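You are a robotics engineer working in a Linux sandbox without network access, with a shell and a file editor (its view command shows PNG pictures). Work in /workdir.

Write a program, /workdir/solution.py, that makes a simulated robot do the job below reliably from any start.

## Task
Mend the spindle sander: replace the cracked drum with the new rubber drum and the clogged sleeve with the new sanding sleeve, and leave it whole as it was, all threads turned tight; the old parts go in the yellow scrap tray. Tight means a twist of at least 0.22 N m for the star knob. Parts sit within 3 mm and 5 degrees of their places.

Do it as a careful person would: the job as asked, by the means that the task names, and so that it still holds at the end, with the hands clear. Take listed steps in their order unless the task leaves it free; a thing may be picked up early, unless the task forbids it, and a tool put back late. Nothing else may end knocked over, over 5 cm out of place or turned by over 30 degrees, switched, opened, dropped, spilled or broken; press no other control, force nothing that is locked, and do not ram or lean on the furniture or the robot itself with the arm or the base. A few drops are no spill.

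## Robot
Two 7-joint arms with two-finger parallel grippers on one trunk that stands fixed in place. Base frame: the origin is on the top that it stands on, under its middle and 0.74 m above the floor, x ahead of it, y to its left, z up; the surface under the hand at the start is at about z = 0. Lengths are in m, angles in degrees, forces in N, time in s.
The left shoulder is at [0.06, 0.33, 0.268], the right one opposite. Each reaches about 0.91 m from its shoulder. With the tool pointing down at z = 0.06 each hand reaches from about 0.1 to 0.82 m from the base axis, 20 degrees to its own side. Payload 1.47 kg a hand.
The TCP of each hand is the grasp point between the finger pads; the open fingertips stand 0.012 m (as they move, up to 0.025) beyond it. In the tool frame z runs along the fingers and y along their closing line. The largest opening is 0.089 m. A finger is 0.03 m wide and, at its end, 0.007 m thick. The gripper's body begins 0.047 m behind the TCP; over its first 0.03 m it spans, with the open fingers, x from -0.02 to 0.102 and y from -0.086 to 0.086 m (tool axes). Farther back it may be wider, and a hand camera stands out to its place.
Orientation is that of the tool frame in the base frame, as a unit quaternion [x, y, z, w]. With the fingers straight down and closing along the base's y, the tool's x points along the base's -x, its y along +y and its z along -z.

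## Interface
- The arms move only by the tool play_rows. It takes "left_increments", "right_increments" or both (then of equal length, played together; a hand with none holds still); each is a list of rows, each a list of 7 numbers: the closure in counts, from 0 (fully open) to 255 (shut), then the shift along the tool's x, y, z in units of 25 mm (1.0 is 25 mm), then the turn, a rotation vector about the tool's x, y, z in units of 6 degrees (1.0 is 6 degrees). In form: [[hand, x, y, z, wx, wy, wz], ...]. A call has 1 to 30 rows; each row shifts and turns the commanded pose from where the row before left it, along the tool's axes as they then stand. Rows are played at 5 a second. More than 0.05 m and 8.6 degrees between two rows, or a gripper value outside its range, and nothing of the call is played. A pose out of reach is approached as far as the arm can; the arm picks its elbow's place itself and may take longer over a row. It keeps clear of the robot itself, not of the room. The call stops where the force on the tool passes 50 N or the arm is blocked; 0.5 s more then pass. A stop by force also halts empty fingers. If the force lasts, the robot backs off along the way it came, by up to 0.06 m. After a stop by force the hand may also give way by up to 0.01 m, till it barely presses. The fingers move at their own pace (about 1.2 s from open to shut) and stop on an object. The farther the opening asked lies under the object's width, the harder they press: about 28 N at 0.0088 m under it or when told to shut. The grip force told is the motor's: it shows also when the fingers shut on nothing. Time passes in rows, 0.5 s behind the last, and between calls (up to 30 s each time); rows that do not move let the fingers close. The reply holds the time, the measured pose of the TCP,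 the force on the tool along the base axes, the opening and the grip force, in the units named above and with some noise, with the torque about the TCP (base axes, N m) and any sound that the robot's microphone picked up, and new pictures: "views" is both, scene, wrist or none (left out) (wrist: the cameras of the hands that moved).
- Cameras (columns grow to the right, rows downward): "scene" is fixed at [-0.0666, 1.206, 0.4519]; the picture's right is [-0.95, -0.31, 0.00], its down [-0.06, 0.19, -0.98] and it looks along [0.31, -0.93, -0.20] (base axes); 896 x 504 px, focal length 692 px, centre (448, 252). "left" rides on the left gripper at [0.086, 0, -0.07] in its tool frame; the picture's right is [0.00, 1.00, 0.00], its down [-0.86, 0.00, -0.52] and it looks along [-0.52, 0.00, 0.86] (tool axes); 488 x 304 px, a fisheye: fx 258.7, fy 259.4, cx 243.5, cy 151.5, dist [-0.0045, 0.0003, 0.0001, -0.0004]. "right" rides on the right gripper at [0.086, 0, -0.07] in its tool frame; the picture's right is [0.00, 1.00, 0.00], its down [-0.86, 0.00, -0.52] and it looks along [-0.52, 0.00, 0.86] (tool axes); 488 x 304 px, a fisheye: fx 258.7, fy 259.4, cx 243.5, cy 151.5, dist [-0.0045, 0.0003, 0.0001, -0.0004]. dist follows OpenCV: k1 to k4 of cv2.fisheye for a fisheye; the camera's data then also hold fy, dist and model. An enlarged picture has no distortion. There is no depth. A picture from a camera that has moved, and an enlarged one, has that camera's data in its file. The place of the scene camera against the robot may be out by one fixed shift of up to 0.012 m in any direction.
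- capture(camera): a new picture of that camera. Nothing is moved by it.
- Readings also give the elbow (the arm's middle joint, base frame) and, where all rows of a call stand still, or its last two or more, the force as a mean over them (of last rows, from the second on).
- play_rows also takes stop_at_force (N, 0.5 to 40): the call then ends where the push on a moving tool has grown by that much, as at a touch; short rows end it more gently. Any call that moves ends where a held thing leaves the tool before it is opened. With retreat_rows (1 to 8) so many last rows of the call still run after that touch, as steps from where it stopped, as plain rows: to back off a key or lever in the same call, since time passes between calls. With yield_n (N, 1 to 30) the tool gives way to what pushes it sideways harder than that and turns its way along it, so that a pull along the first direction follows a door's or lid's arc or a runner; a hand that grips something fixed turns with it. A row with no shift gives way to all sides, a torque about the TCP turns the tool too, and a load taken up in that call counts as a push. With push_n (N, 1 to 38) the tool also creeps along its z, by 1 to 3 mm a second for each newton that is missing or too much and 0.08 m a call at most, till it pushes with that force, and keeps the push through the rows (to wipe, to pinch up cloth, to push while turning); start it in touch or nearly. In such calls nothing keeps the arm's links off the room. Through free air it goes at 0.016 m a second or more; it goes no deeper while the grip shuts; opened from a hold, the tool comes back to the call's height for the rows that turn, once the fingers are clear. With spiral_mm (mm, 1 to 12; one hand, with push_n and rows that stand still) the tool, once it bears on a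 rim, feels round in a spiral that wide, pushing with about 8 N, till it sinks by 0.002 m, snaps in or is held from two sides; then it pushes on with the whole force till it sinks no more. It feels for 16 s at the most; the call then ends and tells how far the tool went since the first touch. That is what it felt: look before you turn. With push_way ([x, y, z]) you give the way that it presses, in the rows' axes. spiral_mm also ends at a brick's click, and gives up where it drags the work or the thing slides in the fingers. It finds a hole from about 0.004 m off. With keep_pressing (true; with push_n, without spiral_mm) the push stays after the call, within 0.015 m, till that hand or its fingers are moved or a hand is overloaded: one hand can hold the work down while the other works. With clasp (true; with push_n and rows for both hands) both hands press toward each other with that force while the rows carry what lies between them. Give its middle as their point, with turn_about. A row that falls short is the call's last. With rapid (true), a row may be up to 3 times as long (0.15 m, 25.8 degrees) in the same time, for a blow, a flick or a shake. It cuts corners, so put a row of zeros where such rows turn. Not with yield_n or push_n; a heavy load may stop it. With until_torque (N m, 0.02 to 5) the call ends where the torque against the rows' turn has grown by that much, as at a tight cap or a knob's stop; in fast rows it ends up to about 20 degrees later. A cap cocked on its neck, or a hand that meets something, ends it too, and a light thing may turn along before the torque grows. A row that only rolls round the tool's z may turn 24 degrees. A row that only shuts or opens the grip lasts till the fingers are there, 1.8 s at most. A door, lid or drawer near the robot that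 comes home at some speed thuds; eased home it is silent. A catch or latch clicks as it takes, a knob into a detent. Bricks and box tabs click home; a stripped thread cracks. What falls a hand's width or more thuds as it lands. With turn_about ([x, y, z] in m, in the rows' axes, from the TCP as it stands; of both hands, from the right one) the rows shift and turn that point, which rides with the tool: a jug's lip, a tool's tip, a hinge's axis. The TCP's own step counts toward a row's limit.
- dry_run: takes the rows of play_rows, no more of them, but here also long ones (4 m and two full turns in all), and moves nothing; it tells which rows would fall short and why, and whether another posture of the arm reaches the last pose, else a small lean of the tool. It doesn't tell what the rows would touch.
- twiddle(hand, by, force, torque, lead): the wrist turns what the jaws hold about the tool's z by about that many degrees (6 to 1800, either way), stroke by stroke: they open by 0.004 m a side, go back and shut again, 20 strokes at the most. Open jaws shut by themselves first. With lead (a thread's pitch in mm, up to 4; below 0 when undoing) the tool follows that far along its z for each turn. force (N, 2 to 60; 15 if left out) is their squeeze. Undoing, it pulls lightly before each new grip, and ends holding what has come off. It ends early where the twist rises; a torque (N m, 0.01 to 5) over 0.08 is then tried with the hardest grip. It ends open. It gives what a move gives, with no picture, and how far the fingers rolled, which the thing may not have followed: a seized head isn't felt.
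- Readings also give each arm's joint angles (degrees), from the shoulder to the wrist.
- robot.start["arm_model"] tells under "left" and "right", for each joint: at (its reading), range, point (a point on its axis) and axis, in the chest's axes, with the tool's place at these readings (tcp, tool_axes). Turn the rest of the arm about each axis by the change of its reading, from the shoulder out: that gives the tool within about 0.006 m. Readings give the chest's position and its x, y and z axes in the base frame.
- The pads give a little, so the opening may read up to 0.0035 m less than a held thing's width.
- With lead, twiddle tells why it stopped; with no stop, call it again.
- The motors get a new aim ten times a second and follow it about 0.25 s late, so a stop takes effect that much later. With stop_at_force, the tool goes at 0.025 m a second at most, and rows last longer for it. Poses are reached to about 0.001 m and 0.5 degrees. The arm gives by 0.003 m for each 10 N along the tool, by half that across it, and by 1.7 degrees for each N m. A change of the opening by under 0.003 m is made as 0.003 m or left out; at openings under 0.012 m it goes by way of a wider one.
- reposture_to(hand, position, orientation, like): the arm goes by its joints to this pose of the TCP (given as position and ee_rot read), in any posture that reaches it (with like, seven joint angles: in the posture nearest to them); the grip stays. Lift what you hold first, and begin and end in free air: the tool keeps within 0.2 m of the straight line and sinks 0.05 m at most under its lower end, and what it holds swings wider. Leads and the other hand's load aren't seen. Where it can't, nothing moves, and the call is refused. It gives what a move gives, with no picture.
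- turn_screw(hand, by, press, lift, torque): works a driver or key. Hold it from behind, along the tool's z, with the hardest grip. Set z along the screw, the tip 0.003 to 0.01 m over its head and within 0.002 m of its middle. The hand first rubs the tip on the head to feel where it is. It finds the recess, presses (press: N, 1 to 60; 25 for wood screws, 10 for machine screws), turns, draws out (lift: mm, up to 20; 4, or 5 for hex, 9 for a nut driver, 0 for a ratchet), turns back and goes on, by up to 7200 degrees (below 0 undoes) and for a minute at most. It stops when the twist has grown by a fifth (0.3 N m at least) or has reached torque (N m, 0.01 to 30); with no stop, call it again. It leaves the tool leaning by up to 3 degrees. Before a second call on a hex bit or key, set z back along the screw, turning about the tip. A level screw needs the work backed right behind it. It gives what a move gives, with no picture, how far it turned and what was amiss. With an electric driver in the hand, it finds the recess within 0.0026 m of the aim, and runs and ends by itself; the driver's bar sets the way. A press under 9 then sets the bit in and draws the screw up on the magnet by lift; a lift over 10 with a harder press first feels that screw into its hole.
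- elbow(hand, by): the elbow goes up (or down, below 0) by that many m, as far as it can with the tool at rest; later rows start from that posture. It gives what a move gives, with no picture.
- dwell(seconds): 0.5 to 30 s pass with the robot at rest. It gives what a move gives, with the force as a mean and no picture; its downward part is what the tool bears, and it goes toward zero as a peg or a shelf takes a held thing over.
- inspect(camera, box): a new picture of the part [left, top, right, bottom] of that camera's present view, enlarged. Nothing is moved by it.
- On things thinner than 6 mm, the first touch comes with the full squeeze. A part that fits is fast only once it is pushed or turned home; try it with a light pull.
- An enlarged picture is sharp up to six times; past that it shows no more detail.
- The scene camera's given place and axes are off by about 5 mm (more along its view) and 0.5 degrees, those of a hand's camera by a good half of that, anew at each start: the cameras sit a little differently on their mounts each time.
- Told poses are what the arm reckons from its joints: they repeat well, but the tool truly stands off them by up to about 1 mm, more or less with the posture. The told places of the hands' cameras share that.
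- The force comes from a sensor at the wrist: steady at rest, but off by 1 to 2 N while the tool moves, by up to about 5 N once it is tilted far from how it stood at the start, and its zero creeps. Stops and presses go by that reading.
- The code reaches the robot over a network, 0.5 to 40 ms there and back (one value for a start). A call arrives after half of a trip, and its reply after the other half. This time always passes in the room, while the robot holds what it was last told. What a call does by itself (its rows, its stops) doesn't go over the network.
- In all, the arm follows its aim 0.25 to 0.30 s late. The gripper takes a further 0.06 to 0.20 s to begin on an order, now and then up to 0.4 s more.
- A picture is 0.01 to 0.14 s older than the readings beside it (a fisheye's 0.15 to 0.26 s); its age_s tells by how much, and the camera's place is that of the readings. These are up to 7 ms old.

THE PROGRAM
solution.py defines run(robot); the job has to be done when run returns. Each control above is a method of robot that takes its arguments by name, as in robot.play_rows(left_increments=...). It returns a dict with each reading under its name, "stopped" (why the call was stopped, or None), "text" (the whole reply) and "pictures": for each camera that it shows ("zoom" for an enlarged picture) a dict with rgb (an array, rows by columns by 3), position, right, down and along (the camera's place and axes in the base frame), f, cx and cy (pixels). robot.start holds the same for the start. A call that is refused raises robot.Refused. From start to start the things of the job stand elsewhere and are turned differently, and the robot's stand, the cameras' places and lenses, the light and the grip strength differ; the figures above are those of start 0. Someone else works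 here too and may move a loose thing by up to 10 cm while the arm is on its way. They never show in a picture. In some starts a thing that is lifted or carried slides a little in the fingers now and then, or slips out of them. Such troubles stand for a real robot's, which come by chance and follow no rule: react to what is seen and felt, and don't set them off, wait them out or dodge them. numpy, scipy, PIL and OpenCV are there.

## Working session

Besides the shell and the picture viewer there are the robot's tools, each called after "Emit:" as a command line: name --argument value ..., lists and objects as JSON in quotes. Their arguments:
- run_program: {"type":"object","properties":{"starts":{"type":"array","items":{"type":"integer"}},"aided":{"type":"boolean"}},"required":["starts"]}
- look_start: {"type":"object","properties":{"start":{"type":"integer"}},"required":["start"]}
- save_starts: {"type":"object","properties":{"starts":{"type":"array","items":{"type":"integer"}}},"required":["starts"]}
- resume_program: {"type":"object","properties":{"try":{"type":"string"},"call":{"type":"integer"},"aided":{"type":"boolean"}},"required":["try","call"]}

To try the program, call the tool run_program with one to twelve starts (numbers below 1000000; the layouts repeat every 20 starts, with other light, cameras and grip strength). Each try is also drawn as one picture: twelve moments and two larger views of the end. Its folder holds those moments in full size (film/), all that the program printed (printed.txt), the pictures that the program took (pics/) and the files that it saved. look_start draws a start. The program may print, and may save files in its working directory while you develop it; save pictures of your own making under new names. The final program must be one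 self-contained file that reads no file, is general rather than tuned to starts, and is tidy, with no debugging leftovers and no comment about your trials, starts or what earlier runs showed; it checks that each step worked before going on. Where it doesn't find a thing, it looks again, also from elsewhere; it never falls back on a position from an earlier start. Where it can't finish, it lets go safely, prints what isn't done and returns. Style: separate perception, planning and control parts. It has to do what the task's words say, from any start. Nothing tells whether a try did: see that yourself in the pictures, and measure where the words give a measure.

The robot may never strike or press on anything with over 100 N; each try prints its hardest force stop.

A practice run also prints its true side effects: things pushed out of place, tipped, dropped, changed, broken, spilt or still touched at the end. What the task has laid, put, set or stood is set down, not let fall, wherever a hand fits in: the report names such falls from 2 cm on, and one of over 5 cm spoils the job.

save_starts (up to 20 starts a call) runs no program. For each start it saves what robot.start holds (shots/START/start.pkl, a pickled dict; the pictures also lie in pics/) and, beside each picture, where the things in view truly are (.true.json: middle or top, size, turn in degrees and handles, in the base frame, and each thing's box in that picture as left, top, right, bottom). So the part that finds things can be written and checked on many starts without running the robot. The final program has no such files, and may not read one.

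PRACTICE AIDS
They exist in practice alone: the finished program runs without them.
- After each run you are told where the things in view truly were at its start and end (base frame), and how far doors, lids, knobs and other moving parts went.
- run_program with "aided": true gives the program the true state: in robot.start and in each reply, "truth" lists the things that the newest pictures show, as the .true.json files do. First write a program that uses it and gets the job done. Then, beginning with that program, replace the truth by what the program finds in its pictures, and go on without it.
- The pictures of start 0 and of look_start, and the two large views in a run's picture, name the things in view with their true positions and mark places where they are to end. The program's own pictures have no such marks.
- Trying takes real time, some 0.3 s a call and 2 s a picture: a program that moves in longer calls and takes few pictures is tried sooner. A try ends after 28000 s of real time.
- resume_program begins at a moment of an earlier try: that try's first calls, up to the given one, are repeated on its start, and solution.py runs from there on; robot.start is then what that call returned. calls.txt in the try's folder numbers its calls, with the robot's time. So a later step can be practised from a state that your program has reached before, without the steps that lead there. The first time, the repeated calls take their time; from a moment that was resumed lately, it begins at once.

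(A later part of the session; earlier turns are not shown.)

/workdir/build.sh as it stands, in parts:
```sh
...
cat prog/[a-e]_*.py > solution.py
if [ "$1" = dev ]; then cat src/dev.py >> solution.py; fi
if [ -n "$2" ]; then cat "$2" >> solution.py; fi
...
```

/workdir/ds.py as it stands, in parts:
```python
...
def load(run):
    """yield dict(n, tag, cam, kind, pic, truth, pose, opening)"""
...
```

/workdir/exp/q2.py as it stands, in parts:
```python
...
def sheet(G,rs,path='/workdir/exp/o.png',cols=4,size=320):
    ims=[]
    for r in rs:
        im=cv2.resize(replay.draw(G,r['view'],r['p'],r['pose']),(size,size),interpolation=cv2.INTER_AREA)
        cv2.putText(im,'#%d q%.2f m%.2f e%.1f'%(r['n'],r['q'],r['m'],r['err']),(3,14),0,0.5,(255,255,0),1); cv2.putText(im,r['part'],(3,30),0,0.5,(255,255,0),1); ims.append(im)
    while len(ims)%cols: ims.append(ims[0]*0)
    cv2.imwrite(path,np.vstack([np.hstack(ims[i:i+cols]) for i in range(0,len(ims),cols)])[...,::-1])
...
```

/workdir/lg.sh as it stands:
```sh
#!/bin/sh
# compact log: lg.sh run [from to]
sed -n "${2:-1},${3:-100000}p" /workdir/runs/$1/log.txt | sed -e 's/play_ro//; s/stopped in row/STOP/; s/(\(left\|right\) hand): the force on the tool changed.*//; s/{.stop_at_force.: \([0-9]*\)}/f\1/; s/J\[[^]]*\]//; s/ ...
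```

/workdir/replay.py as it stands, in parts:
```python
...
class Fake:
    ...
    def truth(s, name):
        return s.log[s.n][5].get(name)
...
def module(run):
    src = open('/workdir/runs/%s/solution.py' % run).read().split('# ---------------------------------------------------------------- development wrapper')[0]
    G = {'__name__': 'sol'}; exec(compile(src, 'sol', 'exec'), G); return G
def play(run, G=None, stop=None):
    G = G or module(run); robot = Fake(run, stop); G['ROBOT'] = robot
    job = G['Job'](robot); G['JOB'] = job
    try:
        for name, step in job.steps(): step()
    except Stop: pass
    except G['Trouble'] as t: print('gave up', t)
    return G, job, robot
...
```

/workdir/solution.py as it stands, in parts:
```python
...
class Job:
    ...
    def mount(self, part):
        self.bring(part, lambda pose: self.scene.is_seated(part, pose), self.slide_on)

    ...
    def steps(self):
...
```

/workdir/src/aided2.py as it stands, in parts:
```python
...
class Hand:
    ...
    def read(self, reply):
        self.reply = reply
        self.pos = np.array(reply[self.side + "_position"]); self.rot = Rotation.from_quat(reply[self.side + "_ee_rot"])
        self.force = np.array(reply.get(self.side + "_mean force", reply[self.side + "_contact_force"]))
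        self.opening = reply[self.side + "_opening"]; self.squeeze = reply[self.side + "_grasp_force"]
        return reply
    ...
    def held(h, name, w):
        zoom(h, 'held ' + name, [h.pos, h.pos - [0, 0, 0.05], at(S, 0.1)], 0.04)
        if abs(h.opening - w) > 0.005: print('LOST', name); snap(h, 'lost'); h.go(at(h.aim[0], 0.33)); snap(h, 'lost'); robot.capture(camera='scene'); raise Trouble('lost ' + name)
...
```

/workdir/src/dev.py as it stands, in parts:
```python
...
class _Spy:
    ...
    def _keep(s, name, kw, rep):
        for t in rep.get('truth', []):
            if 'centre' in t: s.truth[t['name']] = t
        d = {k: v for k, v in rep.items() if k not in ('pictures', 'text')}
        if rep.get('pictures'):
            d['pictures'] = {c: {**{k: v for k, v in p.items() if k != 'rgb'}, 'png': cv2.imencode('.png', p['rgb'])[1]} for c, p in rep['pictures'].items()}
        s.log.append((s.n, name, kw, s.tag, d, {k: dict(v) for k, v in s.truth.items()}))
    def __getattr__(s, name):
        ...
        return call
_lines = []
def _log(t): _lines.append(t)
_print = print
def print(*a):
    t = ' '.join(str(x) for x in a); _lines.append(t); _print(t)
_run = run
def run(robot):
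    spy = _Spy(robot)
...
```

View /workdir/runs/022_start84/film.png

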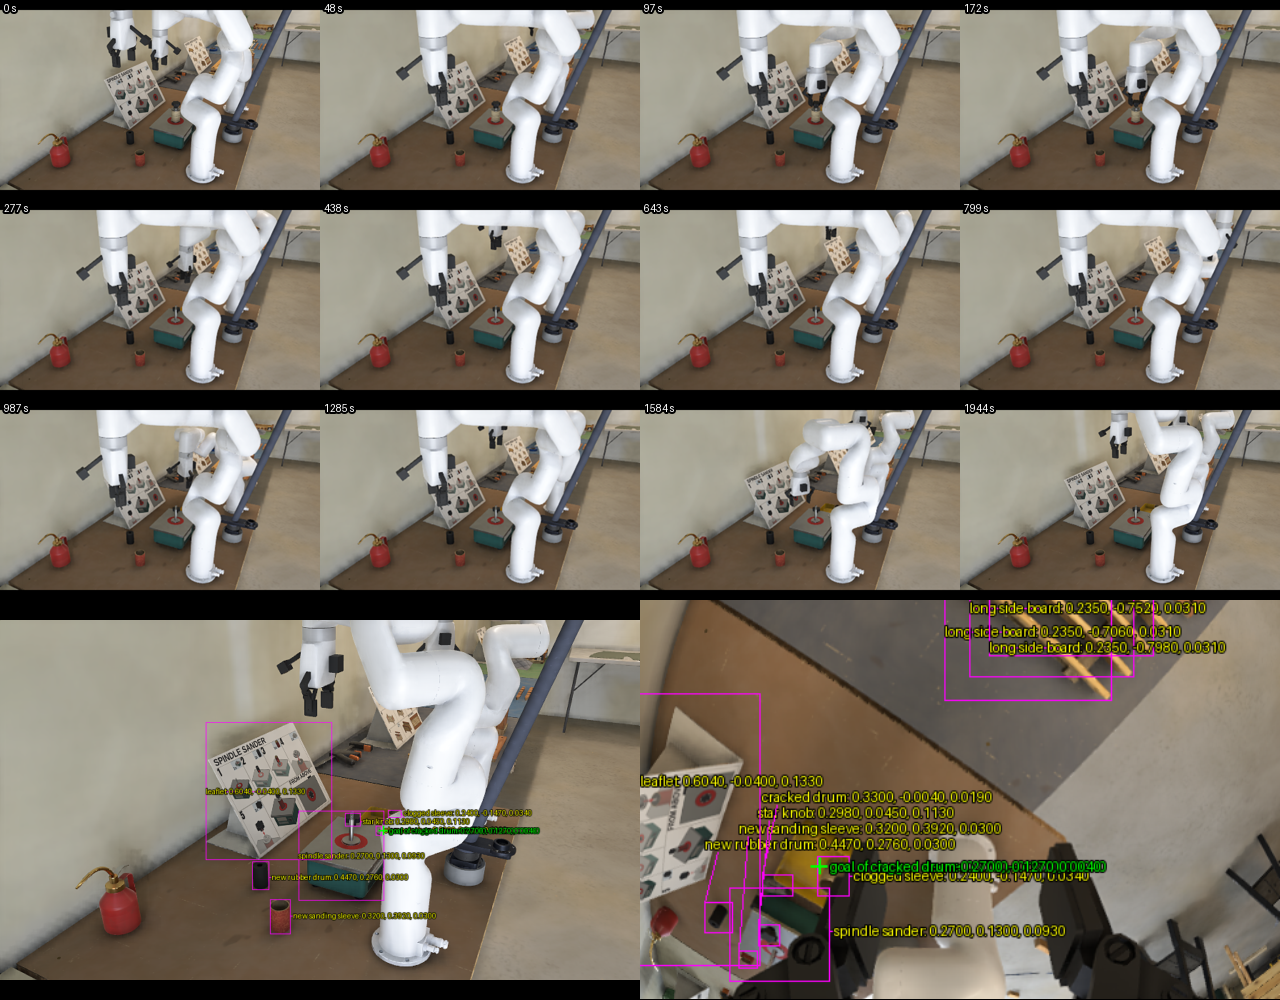

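```bash
cd /workdir && for n in $(grep -n "passed its limit" runs/022_start84/log.txt | grep -v Trying | cut -d: -f1); do sed -n "$((n-9)),$((n+1))p" runs/022_start84/log.txt | sed -e 's/play_ro//; s/, /,/g; s/  */ /g' | cut -c1-220; echo; done; echo 69; for n in $(grep -n "arm was blocked" runs/022_start69/log.txt | grep -v Trying | cut -d: -f1); do sed -n "$((n-9)),$((n+1))p" runs/022_start69/log.txt | sed -e 's/play_ro//; s/, /,/g; s/  */ /g' | cut -c1-220; echo; done; cat exp/q2.py; cat replay.py
```

```text
 #473 inspect {'camera': 'right','box': [17,182,77,242]}
 #474 inspect {'camera': 'right','box': [428,207,488,267]}
 #475 r t654 p[0.3321,-0.0038,0.1579] yaw-130 F[0.2,-0.3,-0.5] M[0.04,0.05,-0.01] o0.0889 g0 J[35,-3,14,132,1,50,-1] 
 #476 r t657 p[0.3304,-0.0027,0.3804] yaw-130 F[0.0,-0.1,-0.7] M[0.0,0.02,-0.01] o0.0889 g0 J[34,-10,14,102,2,87,-1] 
 #478 r t661 p[0.2792,-0.4497,0.4293] yaw-100 F[0.0,-0.2,-0.5] M[0.03,0.02,-0.01] o0.0889 g0 J[32,-50,-27,115,-22,110,-74] 
 #479 capture {'camera': 'right'}
 #480 inspect {'camera': 'right','box': [383,35,443,95]}
 #481 inspect {'camera': 'right','box': [397,37,457,97]}
 #482 r t665 p[0.2792,-0.4495,0.4292] yaw-100 F[0.2,0.0,-0.4] M[-0.01,0.05,0.0] o0.0889 g0 J[32,-50,-27,115,-22,110,-74] 
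 #484 r t669 p[0.6415,-0.499,0.3411] yaw172 F[-1.7,-0.4,-0.7] M[0.03,-0.08,-0.03] o0.0889 g0 J[10,36,-47,57,26,95,-20] stopped in row 16 (right hand): the force on the tool passed its limit at 50 N (the readings are from
Trying again: the right hand was stopped on its way (stopped in row 16 (right hand): the force on the tool passed its limit at 50 N (the readings are from after the stop); the commanded pose is now the measured one)

 #695 capture {'camera': 'right'}
 #696 r t955 p[-0.0373,-0.2316,0.1503] yaw-45 F[0.5,0.1,-0.2] M[-0.02,0.1,0.01] o0.0889 g0 J[109,-88,24,177,24,90,-24] {'stops so far': '1,the hardest at 50 N'}
 #697 r t957 p[-0.0381,-0.2322,0.3796] yaw-45 F[0.8,0.1,-0.4] M[-0.02,0.13,-0.02] o0.0889 g0 J[99,-66,11,134,11,111,-27] {'stops so far': '1,the hardest at 50 N'}
 #699 r t961 p[0.2789,-0.4512,0.43] yaw-100 F[0.4,0.2,-0.1] M[-0.04,0.1,-0.01] o0.0889 g0 J[94,-80,-23,107,-41,144,-25] {'stops so far': '1,the hardest at 50 N'}
 #700 capture {'camera': 'right'}
 #701 inspect {'camera': 'right','box': [396,35,456,95]}
 #702 inspect {'camera': 'right','box': [395,35,455,95]}
 #703 inspect {'camera': 'right','box': [149,63,209,123]}
 #704 r t966 p[0.2789,-0.4511,0.4301] yaw-100 F[0.5,0.3,-0.3] M[-0.05,0.11,-0.01] o0.0889 g0 J[94,-80,-23,107,-41,144,-25] {'stops so far': '1,the hardest at 50 N'}
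 #706 r t969 p[0.6426,-0.4967,0.3403] yaw170 F[0.8,-0.1,0.5] M[0.01,0.15,-0.01] o0.0889 g0 J[129,-63,-74,55,-75,116,21] stopped in row 16 (right hand): the force on the tool passed its limit at 72 N (the readings are fro
Trying again: the right hand was stopped on its way (stopped in row 16 (right hand): the force on the tool passed its limit at 72 N (the readings are from after the stop); the commanded pose is now the measured one)

69
 #651 l t924 p[-0.0521,0.4139,0.3795] yaw-37 F[0.3,-0.2,0.2] M[0.03,0.06,0.01] o0.0888 g0 J[-105,-66,-11,134,-11,111,28] 
 #653 l t930 p[0.2521,0.0017,0.4288] yaw170 F[0.2,0.1,0.6] M[0.0,0.06,0.01] o0.0888 g0 J[-162,-80,-27,90,-69,150,115] 
 #654 capture {'camera': 'left'}
 #655 inspect {'camera': 'left','box': [166,30,227,91]}
 #656 inspect {'camera': 'left','box': [160,29,220,89]}
 #657 inspect {'camera': 'left','box': [395,104,455,164]}
 #658 inspect {'camera': 'left','box': [257,148,317,208]}
 #659 inspect {'camera': 'left','box': [159,41,219,101]}
 #660 l t939 p[0.2519,0.0018,0.4288] yaw170 F[0.1,0.1,0.5] M[0.0,0.03,0.01] o0.0888 g0 J[-162,-80,-27,90,-69,150,115] 
 #662 l t941 p[0.2734,0.0628,0.2641] yaw132 F[0.3,0.4,0.1] M[-0.02,0.07,0.02] o0.0888 g0 J[-170,-114,-25,124,-73,156,81] stopped in row 10 (left hand): the arm was blocked (forearm on something outside); the commanded po
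 T clamp washer [0.325,0.166,0.106] yaw -90.0 tilt 0 in tool [ -42.5 -107.3 158.1]

"""Replay a run and list the examine() results; draws those given."""
import sys; sys.path.insert(0,'/workdir')
import replay, numpy as np, cv2, pickle
def collect(run, stop=None, keep=True):
    G=replay.module(run); G['print']=lambda *a:None; out=[]
    like=G['likeness']
    def likeness(view,part,pose):
        q=like(view,part,pose)
        if 'dist' not in view.picture:
            t=G['ROBOT'].truth(part.name)
            out.append(dict(run=run,n=G['ROBOT'].n,part=part.name,q=q,m=G['match_of'](view,part,pose),err=np.linalg.norm(pose.centre-t['centre'])*1000 if t else -1,view=view if keep else None,pose=pose,p=part))
        return q
    G['likeness']=likeness
    replay.play(run,G,stop)
    return G,out
def sheet(G,rs,path='/workdir/exp/o.png',cols=4,size=320):
    ims=[]
    for r in rs:
        im=cv2.resize(replay.draw(G,r['view'],r['p'],r['pose']),(size,size),interpolation=cv2.INTER_AREA)
        cv2.putText(im,'#%d q%.2f m%.2f e%.1f'%(r['n'],r['q'],r['m'],r['err']),(3,14),0,0.5,(255,255,0),1); cv2.putText(im,r['part'],(3,30),0,0.5,(255,255,0),1); ims.append(im)
    while len(ims)%cols: ims.append(ims[0]*0)
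    cv2.imwrite(path,np.vstack([np.hstack(ims[i:i+cols]) for i in range(0,len(ims),cols)])[...,::-1])
if __name__=='__main__':
    G,out=collect(sys.argv[1],int(sys.argv[3]))
    rs=[r for r in out if r['n']>=int(sys.argv[2])]
    sheet(G,rs[:16])
"""Replay a logged run offline: the run's own program gets the logged replies."""
import pickle, cv2, numpy as np, sys
class Stop(BaseException): pass
class Refused(Exception): pass
def decode(d):
    d = dict(d)
    if 'pictures' in d:
        d['pictures'] = {c: {**{k: v for k, v in p.items() if k != 'png'}, 'rgb': cv2.imdecode(p['png'], 1)} for c, p in d['pictures'].items()}
    return d
class Fake:
    Refused = Refused
    def __init__(s, run, stop=None):
        s.log = pickle.load(open('/workdir/runs/%s/log.pkl' % run, 'rb')); s.n = 0; s.stop = stop
        s.start = decode(s.log[0][4])
    def truth(s, name):
        return s.log[s.n][5].get(name)
    def __getattr__(s, name):
        def call(**kw):
            if s.n + 1 >= len(s.log) or (s.stop and s.n + 1 >= s.stop): raise Stop()
            s.n += 1
            assert s.log[s.n][1] == name, ('diverged', s.n, name, s.log[s.n][1])
            return decode(s.log[s.n][4])
        return call
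def module(run):
    src = open('/workdir/runs/%s/solution.py' % run).read().split('# ---------------------------------------------------------------- development wrapper')[0]
    G = {'__name__': 'sol'}; exec(compile(src, 'sol', 'exec'), G); return G
def play(run, G=None, stop=None):
    G = G or module(run); robot = Fake(run, stop); G['ROBOT'] = robot
    job = G['Job'](robot); G['JOB'] = job
    try:
        for name, step in job.steps(): step()
    except Stop: pass
    except G['Trouble'] as t: print('gave up', t)
    return G, job, robot
def draw(G, view, part, pose, colour=(0, 255, 0), im=None):
    im = np.ascontiguousarray(view.rgb.astype(np.uint8)) if im is None else im
    eye = np.linalg.solve(pose.frame, view.eye - pose.centre)[None]
    pts, _, show = G['outline'](part, eye, 36)
    px = view.project(pts[0][show[0]] @ pose.frame.T + pose.centre)
    for p in px: cv2.circle(im, tuple(int(round(x)) for x in np.clip(p, -5000, 5000)), 2, colour, -1)
    return im
```

```bash
cd /workdir && cat > exp/pics.py <<'E'
"""pics.py RUN call call ... : sheet of the logged pictures"""
import sys, pickle, cv2, numpy as np
run=sys.argv[1]; L=pickle.load(open('/workdir/runs/%s/log.pkl'%run,'rb')); ims=[]
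for n in map(int,sys.argv[2:]):
    for c,p in L[n][4].get('pictures',{}).items():
        im=cv2.imdecode(p['png'],1)[...,::-1]; s=400/im.shape[0]
        im=cv2.resize(im,None,fx=s,fy=s,interpolation=cv2.INTER_CUBIC if s>1 else cv2.INTER_AREA).copy()
        cv2.putText(im,'#%d'%n,(3,14),0,0.5,(0,255,255),1); ims.append(im)
rows=[];cur=[]
for im in ims:
    if sum(i.shape[1] for i in cur)+im.shape[1]>1300: rows.append(cur);cur=[]
    cur.append(im)
rows.append(cur)
cv2.imwrite('/workdir/exp/o.png',np.vstack([np.pad(np.hstack(r),((0,0),(0,1300-sum(i.shape[1] for i in r)),(0,0))) for r in rows]))
E
n=$(grep -n "INJECTED" runs/022_start76/log.txt | cut -d: -f1); ./lg.sh 022_start76 $((n-3)) $((n+32)); n=$(grep -n "INJECTED" runs/022_start82/log.txt | cut -d: -f1); ./lg.sh 022_start82 $((n-3)) $((n+14))
```

```text
 #307 r t457 p[0.2368,0.0177,0.238] yaw-74 F[-0.2,-0.1,-0.1] M[0.02,-0.03,0.0] o0.0509 g0 {'heard': 'thud'}
 T star knob [0.299,-0.013,0.113] yaw 96.0 tilt 180 in tool [-47.8 51.9 124.3]
 #308 r t458 p[0.2368,0.0177,0.238] yaw-74 F[-0.3,-0.2,0.1] M[0.03,-0.04,0.0] o0.0289 g0 
Trying again: INJECTED drop of star knob
 #309 r f15 t459 p[0.237,0.0175,0.2476] yaw-74 F[0.0,0.0,-0.3] M[0.0,0.0,0.0] o0.0289 g0 
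Backing out: the star knob has left the fingers
 #310 r t460 p[0.2369,0.0175,0.2477] yaw-74 F[-0.1,-0.1,-0.1] M[0.01,-0.02,0.0] o0.0448 g0 
 #311 r f15 t463 p[0.2375,0.0173,0.2974] yaw-74 F[-0.2,0.1,-0.2] M[-0.02,-0.02,0.01] o0.0448 g0 
 #312 r t464 p[0.2375,0.0174,0.2975] yaw-74 F[-0.1,0.1,0.0] M[-0.01,-0.02,0.0] o0.0885 g0 
 #314 r t467 p[0.2367,0.0173,0.3203] yaw-117 F[0.0,-0.1,-0.3] M[0.01,0.0,0.0] o0.0885 g0 
 #315 capture {'camera': 'right'}
 #316 inspect {'camera': 'right','box': [267,57,327,117]}
 #317 r t492 p[0.2367,0.0174,0.3203] yaw-117 F[-0.2,0.1,0.0] M[-0.01,-0.04,0.0] o0.0885 g0 
 #319 r t494 p[0.297,-0.0087,0.25] yaw-127 F[-0.3,0.1,0.2] M[-0.01,-0.05,0.0] o0.0885 g0 
 #320 capture {'camera': 'right'}
 #321 inspect {'camera': 'right','box': [207,71,283,147]}
 #322 r t518 p[0.297,-0.0087,0.2501] yaw-127 F[-0.2,0.2,0.1] M[-0.04,-0.04,0.0] o0.0885 g0 
 #324 r t521 p[0.2374,0.0173,0.3194] yaw143 F[-0.1,0.2,0.0] M[-0.03,-0.02,0.0] o0.0885 g0 
 #325 capture {'camera': 'right'}
 #326 inspect {'camera': 'right','box': [199,0,262,63]}
 #327 inspect {'camera': 'right','box': [166,10,226,70]}
 #328 inspect {'camera': 'right','box': [160,15,220,75]}
 #329 inspect {'camera': 'right','box': [267,0,327,60]}
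 #330 r t537 p[0.2374,0.0173,0.3194] yaw143 F[0.1,0.2,0.2] M[-0.02,0.02,0.0] o0.0885 g0 
 #332 r t541 p[0.299,-0.0129,0.2501] yaw-127 F[-0.5,0.5,0.2] M[-0.08,-0.07,0.0] o0.0885 g0 
 #333 capture {'camera': 'right'}
 #334 inspect {'camera': 'right','box': [203,71,279,147]}
 #335 inspect {'camera': 'right','box': [185,168,245,228]}
 #336 r t567 p[0.299,-0.0129,0.2502] yaw-127 F[-0.1,0.3,0.0] M[-0.04,-0.01,0.01] o0.0612 g0 
 #338 r t569 p[0.3007,-0.0096,0.203] yaw-144 F[-0.3,0.2,-0.2] M[-0.03,-0.04,0.01] o0.0612 g0 
 #339 inspect {'camera': 'right','box': [190,89,293,192]}
Trying again: the star knob is not where it was expected
 #340 r t570 p[0.3007,-0.0097,0.2029] yaw-144 F[-0.1,0.0,-0.1] M[0.0,-0.02,0.01] o0.0771 g0 
 #341 r f15 t573 p[0.3006,-0.0101,0.2525] yaw-144 F[-0.6,0.3,-0.5] M[-0.04,-0.08,-0.01] o0.0771 g0 
 #342 r t574 p[0.3007,-0.0099,0.2528] yaw-144 F[-0.4,0.0,-0.2] M[0.0,-0.06,0.0] o0.0889 g0 
 #344 r t576 p[0.3014,-0.0093,0.3197] yaw-127 F[0.0,0.3,0.1] M[-0.04,0.0,0.0] o0.0889 g0 
 T clamp washer [0.26,-0.081,0.184] yaw -86.0 tilt 53 in tool [ 31.5 -26.5 49.6]
 T clogged sleeve [0.265,-0.07,0.134] yaw -90.0 tilt 1 in tool [ 41.2 -33.4 99.7]
 #164 r t238 p[0.246,-0.1199,0.2335] yaw-150 F[-0.1,-0.1,-0.2] M[0.03,-0.01,0.0] o0.0160 g0 
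Trying again: INJECTED drop of clamp washer
 #165 r f15 t239 p[0.2457,-0.1201,0.2448] yaw-150 F[-0.2,-0.1,-0.2] M[0.02,-0.03,0.0] o0.0160 g0 
Backing out: the clamp washer has left the fingers
 #166 r t240 p[0.2457,-0.1201,0.2446] yaw-150 F[-0.2,-0.1,-0.2] M[0.03,-0.03,0.0] o0.0320 g0 
 #167 r f15 t243 p[0.2461,-0.1201,0.2935] yaw-150 F[-0.1,-0.2,-0.2] M[0.04,-0.01,0.0] o0.0320 g0 
 #168 r t245 p[0.2461,-0.12,0.2934] yaw-150 F[-0.1,-0.2,-0.1] M[0.04,-0.01,0.0] o0.0887 g0 
 #170 r t247 p[0.2454,-0.1203,0.3196] yaw-131 F[-0.1,0.0,-0.1] M[0.0,0.0,0.0] o0.0887 g0 
 #171 capture {'camera': 'right'}
 #172 inspect {'camera': 'right','box': [179,14,262,97]}
 #173 r t252 p[0.2454,-0.1203,0.3195] yaw-131 F[-0.1,0.0,-0.1] M[0.0,0.0,0.0] o0.0887 g0 
 #175 r t256 p[0.2461,-0.12,0.3203] yaw129 F[-0.2,-0.1,-0.1] M[0.02,-0.02,0.0] o0.0887 g0 
 #176 capture {'camera': 'right'}
 #177 inspect {'camera': 'right','box': [35,205,95,265]}
 #178 inspect {'camera': 'right','box': [34,205,94,265]}
 #179 inspect {'camera': 'right','box': [8,187,68,247]}
```

```bash
cd /workdir && python3 exp/pics.py 022_start76 315 320 321 334 339 326 && cp exp/o.png exp/o1.png && python3 exp/pics.py 022_start82 171 172 176
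```

```text
(no output)
```

View /workdir/exp/o1.png

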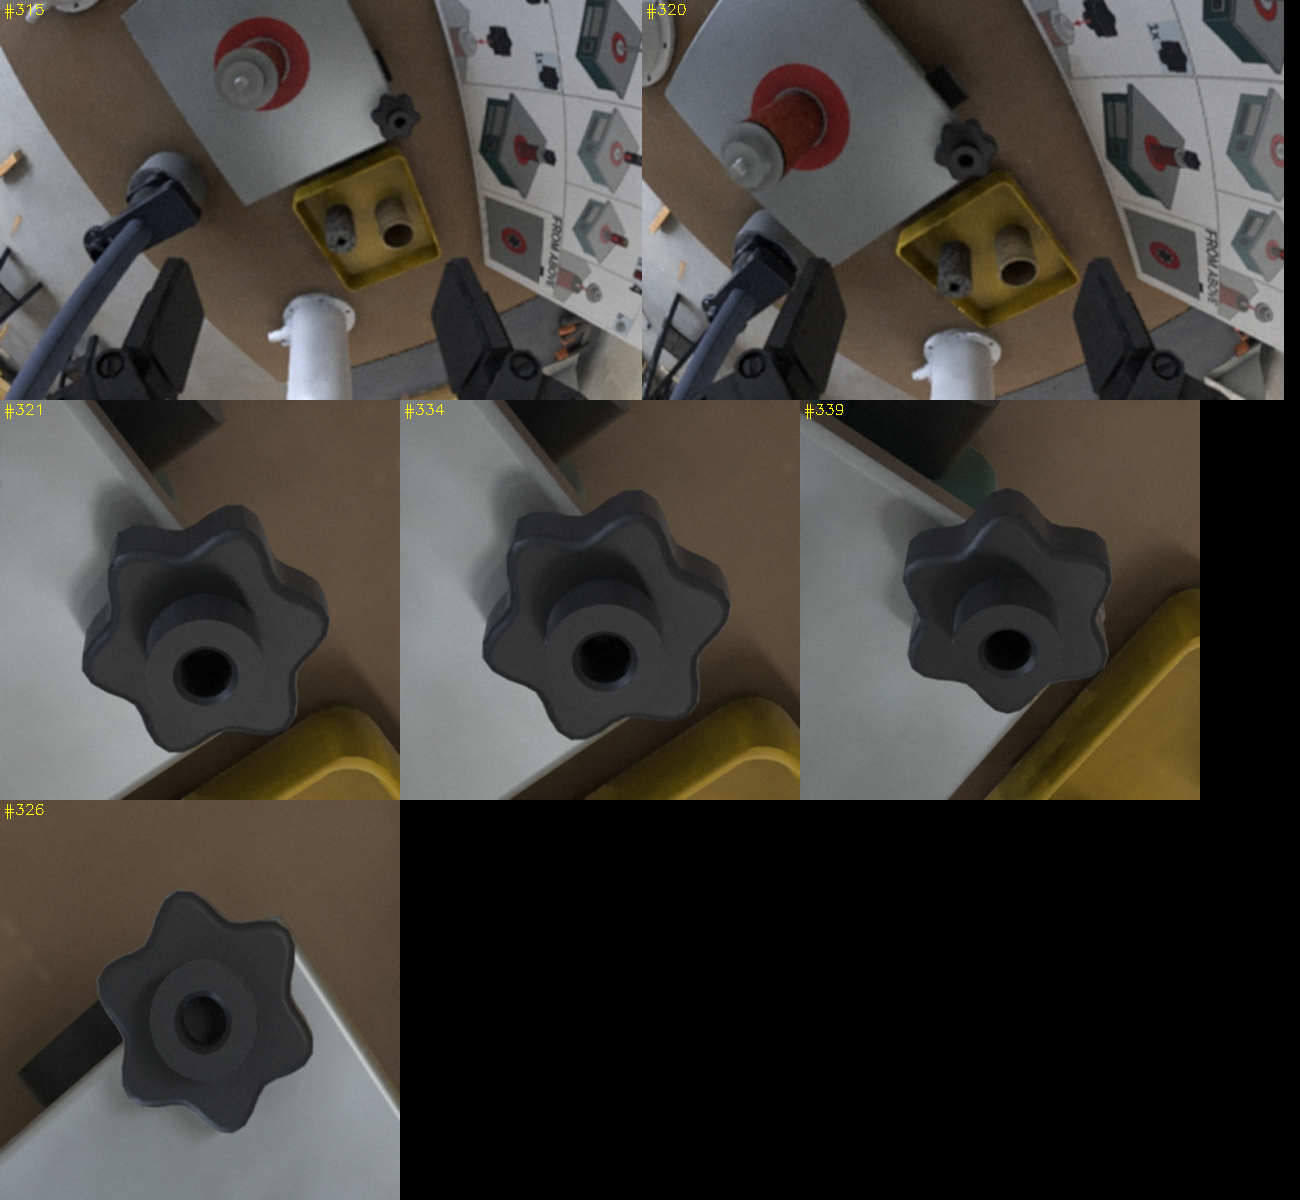

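View /workdir/exp/o.png

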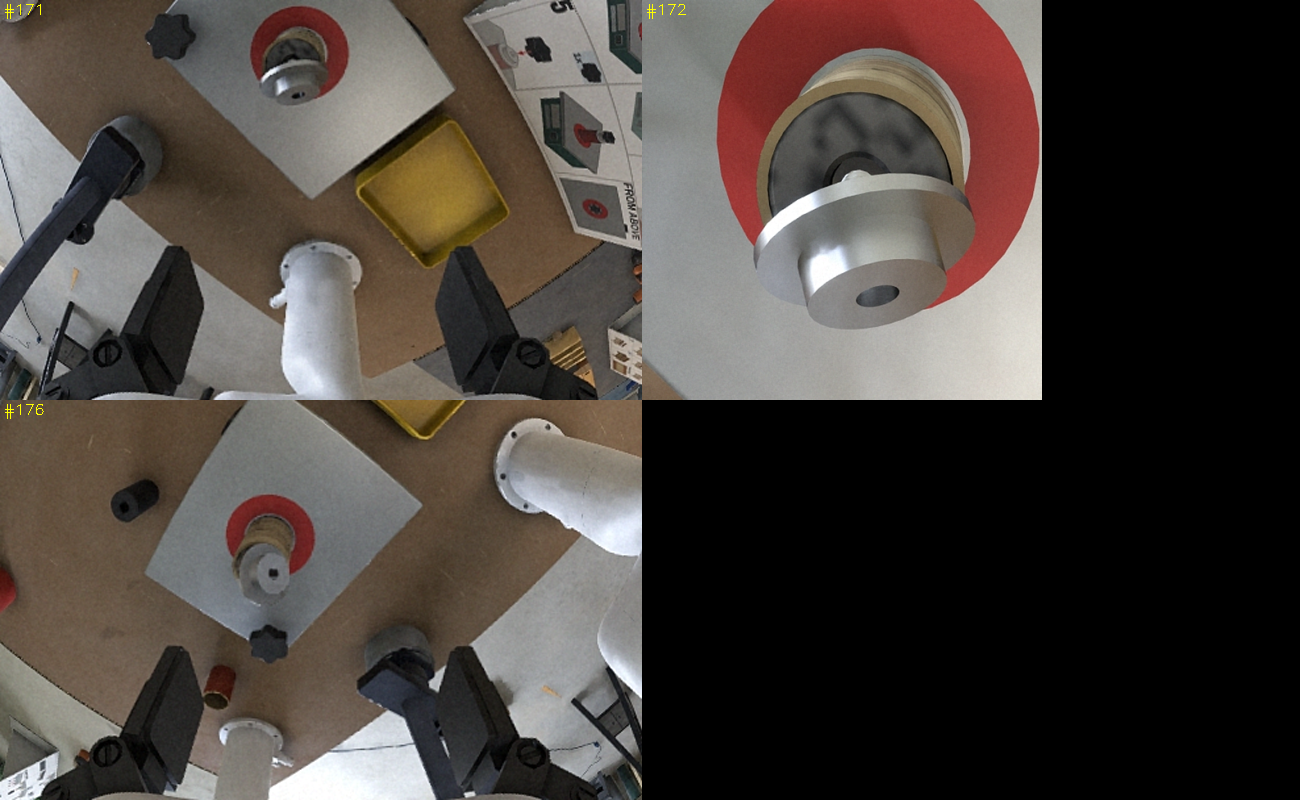

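```bash
cd /workdir && cat > exp/q3.py <<'E'
"""Replay a run and list every examine() result from call FROM to TO; sheet in exp/o.png."""
import sys; sys.path.insert(0,'/workdir')
import replay, numpy as np, cv2
def collect(run, lo, hi, keep=16):
    G=replay.module(run); G['print']=lambda *a:None; out=[]
    ex=G['Job'].examine
    def examine(self,part,pose,off):
        view,p=ex(self,part,pose,off); n=G['ROBOT'].n
        if n>=lo:
            t=G['ROBOT'].truth(part.name)
            r=dict(n=n,part=part.name,q=G['colour_share'](view,part,p),m=G['match_of'](view,part,p),b=G['match_of'](view,part,p,G['BOLD']),err=np.linalg.norm(p.centre-t['centre'])*1000 if t else -1,view=view if len(out)<keep else None,pose=p,p=part)
            print('#%d %s col%.2f m%.2f bold%.2f err%.1f'%(n,part.name,r['q'],r['m'],r['b'],r['err']), p.centre.round(3), 'tilt %.0f'%G['tilt_of'](part,p)); out.append(r)
        return view,p
    G['Job'].examine=examine
    replay.play(run,G,hi)
    return G,out
if __name__=='__main__':
    from exp.q2 import sheet
    G,out=collect(sys.argv[1],int(sys.argv[2]),int(sys.argv[3]))
    sheet(G,out[:16])
E
time python3 exp/q3.py 022_start76 314 342
```

```text
Traceback (most recent call last):
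  File "/workdir/exp/q3.py", line 19, in <module>
    G,out=collect(sys.argv[1],int(sys.argv[2]),int(sys.argv[3]))
          ~~~~~~~^^^^^^^^^^^^^^^^^^^^^^^^^^^^^^^^^^^^^^^^^^^^^^^
  File "/workdir/exp/q3.py", line 15, in collect
    replay.play(run,G,hi)
    ~~~~~~~~~~~^^^^^^^^^^
  File "/workdir/replay.py", line 31, in play
    for name, step in job.steps(): step()
                                   ~~~~^^
  File "sol", line 1578, in fasten
  File "sol", line 1564, in bring
  File "sol", line 1539, in persist
  File "sol", line 1554, in attempt
  File "sol", line 1246, in search
  File "sol", line 1158, in views_over
  File "sol", line 990, in reaches
  File "/workdir/replay.py", line 21, in call
    assert s.log[s.n][1] == name, ('diverged', s.n, name, s.log[s.n][1])
           ^^^^^^^^^^^^^^^^^^^^^
AssertionError: ('diverged', 311, 'dry_run', 'play_rows')

real	0m30.085s
user	0m28.731s
sys	0m1.188s
```

View /workdir/exp/o.png

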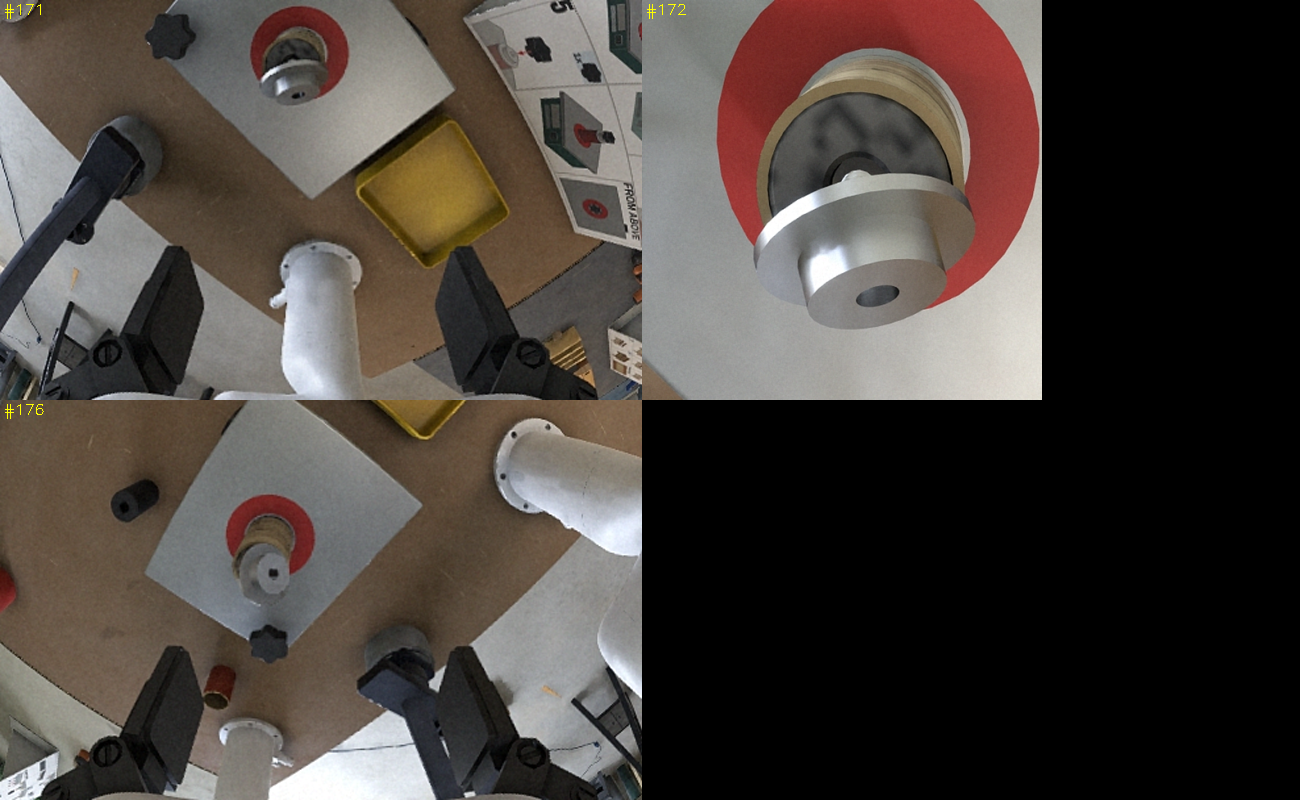

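```bash
cd /workdir && python3 - <<'E'
s=open('src/dev.py').read()
s=s.replace("""        s.log.append((s.n, name,""","""            job = _JOBS[-1] if _JOBS else None
            if job and hasattr(job, 'hand'):
                h, sc = job.hand, job.scene
                d['state'] = dict(side=h.side, mount=h.mount.copy(), tcp=h.stance.tcp.copy(), quat=h.stance.rot.as_quat(), opening=h.opening,
                                  spindle=sc.spindle, table=sc.table and tuple(sc.table), tray=sc.tray and tuple(sc.tray),
                                  poses={p.name: tuple(v) for p, v in sc.poses.items()}, held=h.held and (h.held.part.name, tuple(h.held.pose)),
                                  relief=sc.relief.heights.astype(np.float16))
        s.log.append((s.n, name,""")
s=s.replace("_lines = []\n","""_lines = []
_JOBS = []
_job_init = Job.__init__
def _init(self, robot):
    _JOBS.append(self); _job_init(self, robot)
Job.__init__ = _init
""")
open('src/dev.py','w').write(s)
s=open('replay.py').read()
s=s.replace("""    G = {'__name__': 'sol'}; exec(compile(src, 'sol', 'exec'), G); return G""","""    G = {'__name__': 'sol'}; exec(compile(src, 'sol', 'exec'), G)
    whole = open('/workdir/runs/%s/solution.py' % run).read()
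    if '# ---- fault injection' in whole: exec(compile(whole[whole.index('# ---- fault injection'):], 'inj', 'exec'), G)
    return G""")
s=s.replace("""    job = G['Job'](robot); G['JOB'] = job
    try:
        for name, step in job.steps(): step()
    except Stop: pass
    except G['Trouble'] as t: print('gave up', t)
    return G, job, robot""","""    init = G['Job'].__init__
    def _init(self, robot):
        G['JOB'] = self; init(self, robot)
    G['Job'].__init__ = _init
    try: G.get('_run', G['run'])(robot)
    except Stop: pass
    return G, G['JOB'], robot""")
open('replay.py','w').write(s)
E
time python3 exp/q3.py 022_start76 314 342
```

```text
#316 star knob col1.00 m0.58 bold0.35 err4.2 [ 0.298 -0.009  0.113] tilt 0
#321 star knob col0.97 m0.53 bold0.29 err3.8 [ 0.3   -0.01   0.113] tilt 0
#326 star knob col1.00 m0.73 bold0.51 err0.1 [ 0.299 -0.013  0.113] tilt 0
#327 star knob col0.67 m0.73 bold0.48 err110.0 [0.316 0.043 0.02 ] tilt 90
#328 star knob col0.52 m0.72 bold0.46 err112.6 [0.316 0.047 0.02 ] tilt 90
#329 star knob col0.66 m0.49 bold0.20 err124.3 [ 0.251 -0.085  0.024] tilt 90
#334 star knob col0.95 m0.57 bold0.30 err4.0 [ 0.301 -0.01   0.113] tilt 0
#335 star knob col0.30 m0.70 bold0.44 err213.9 [ 0.151 -0.136  0.02 ] tilt 52
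#339 star knob col0.97 m0.45 bold0.24 err5.0 [ 0.303 -0.01   0.113] tilt 0
real	2m40.026s
user	2m24.496s
sys	0m11.070s
```

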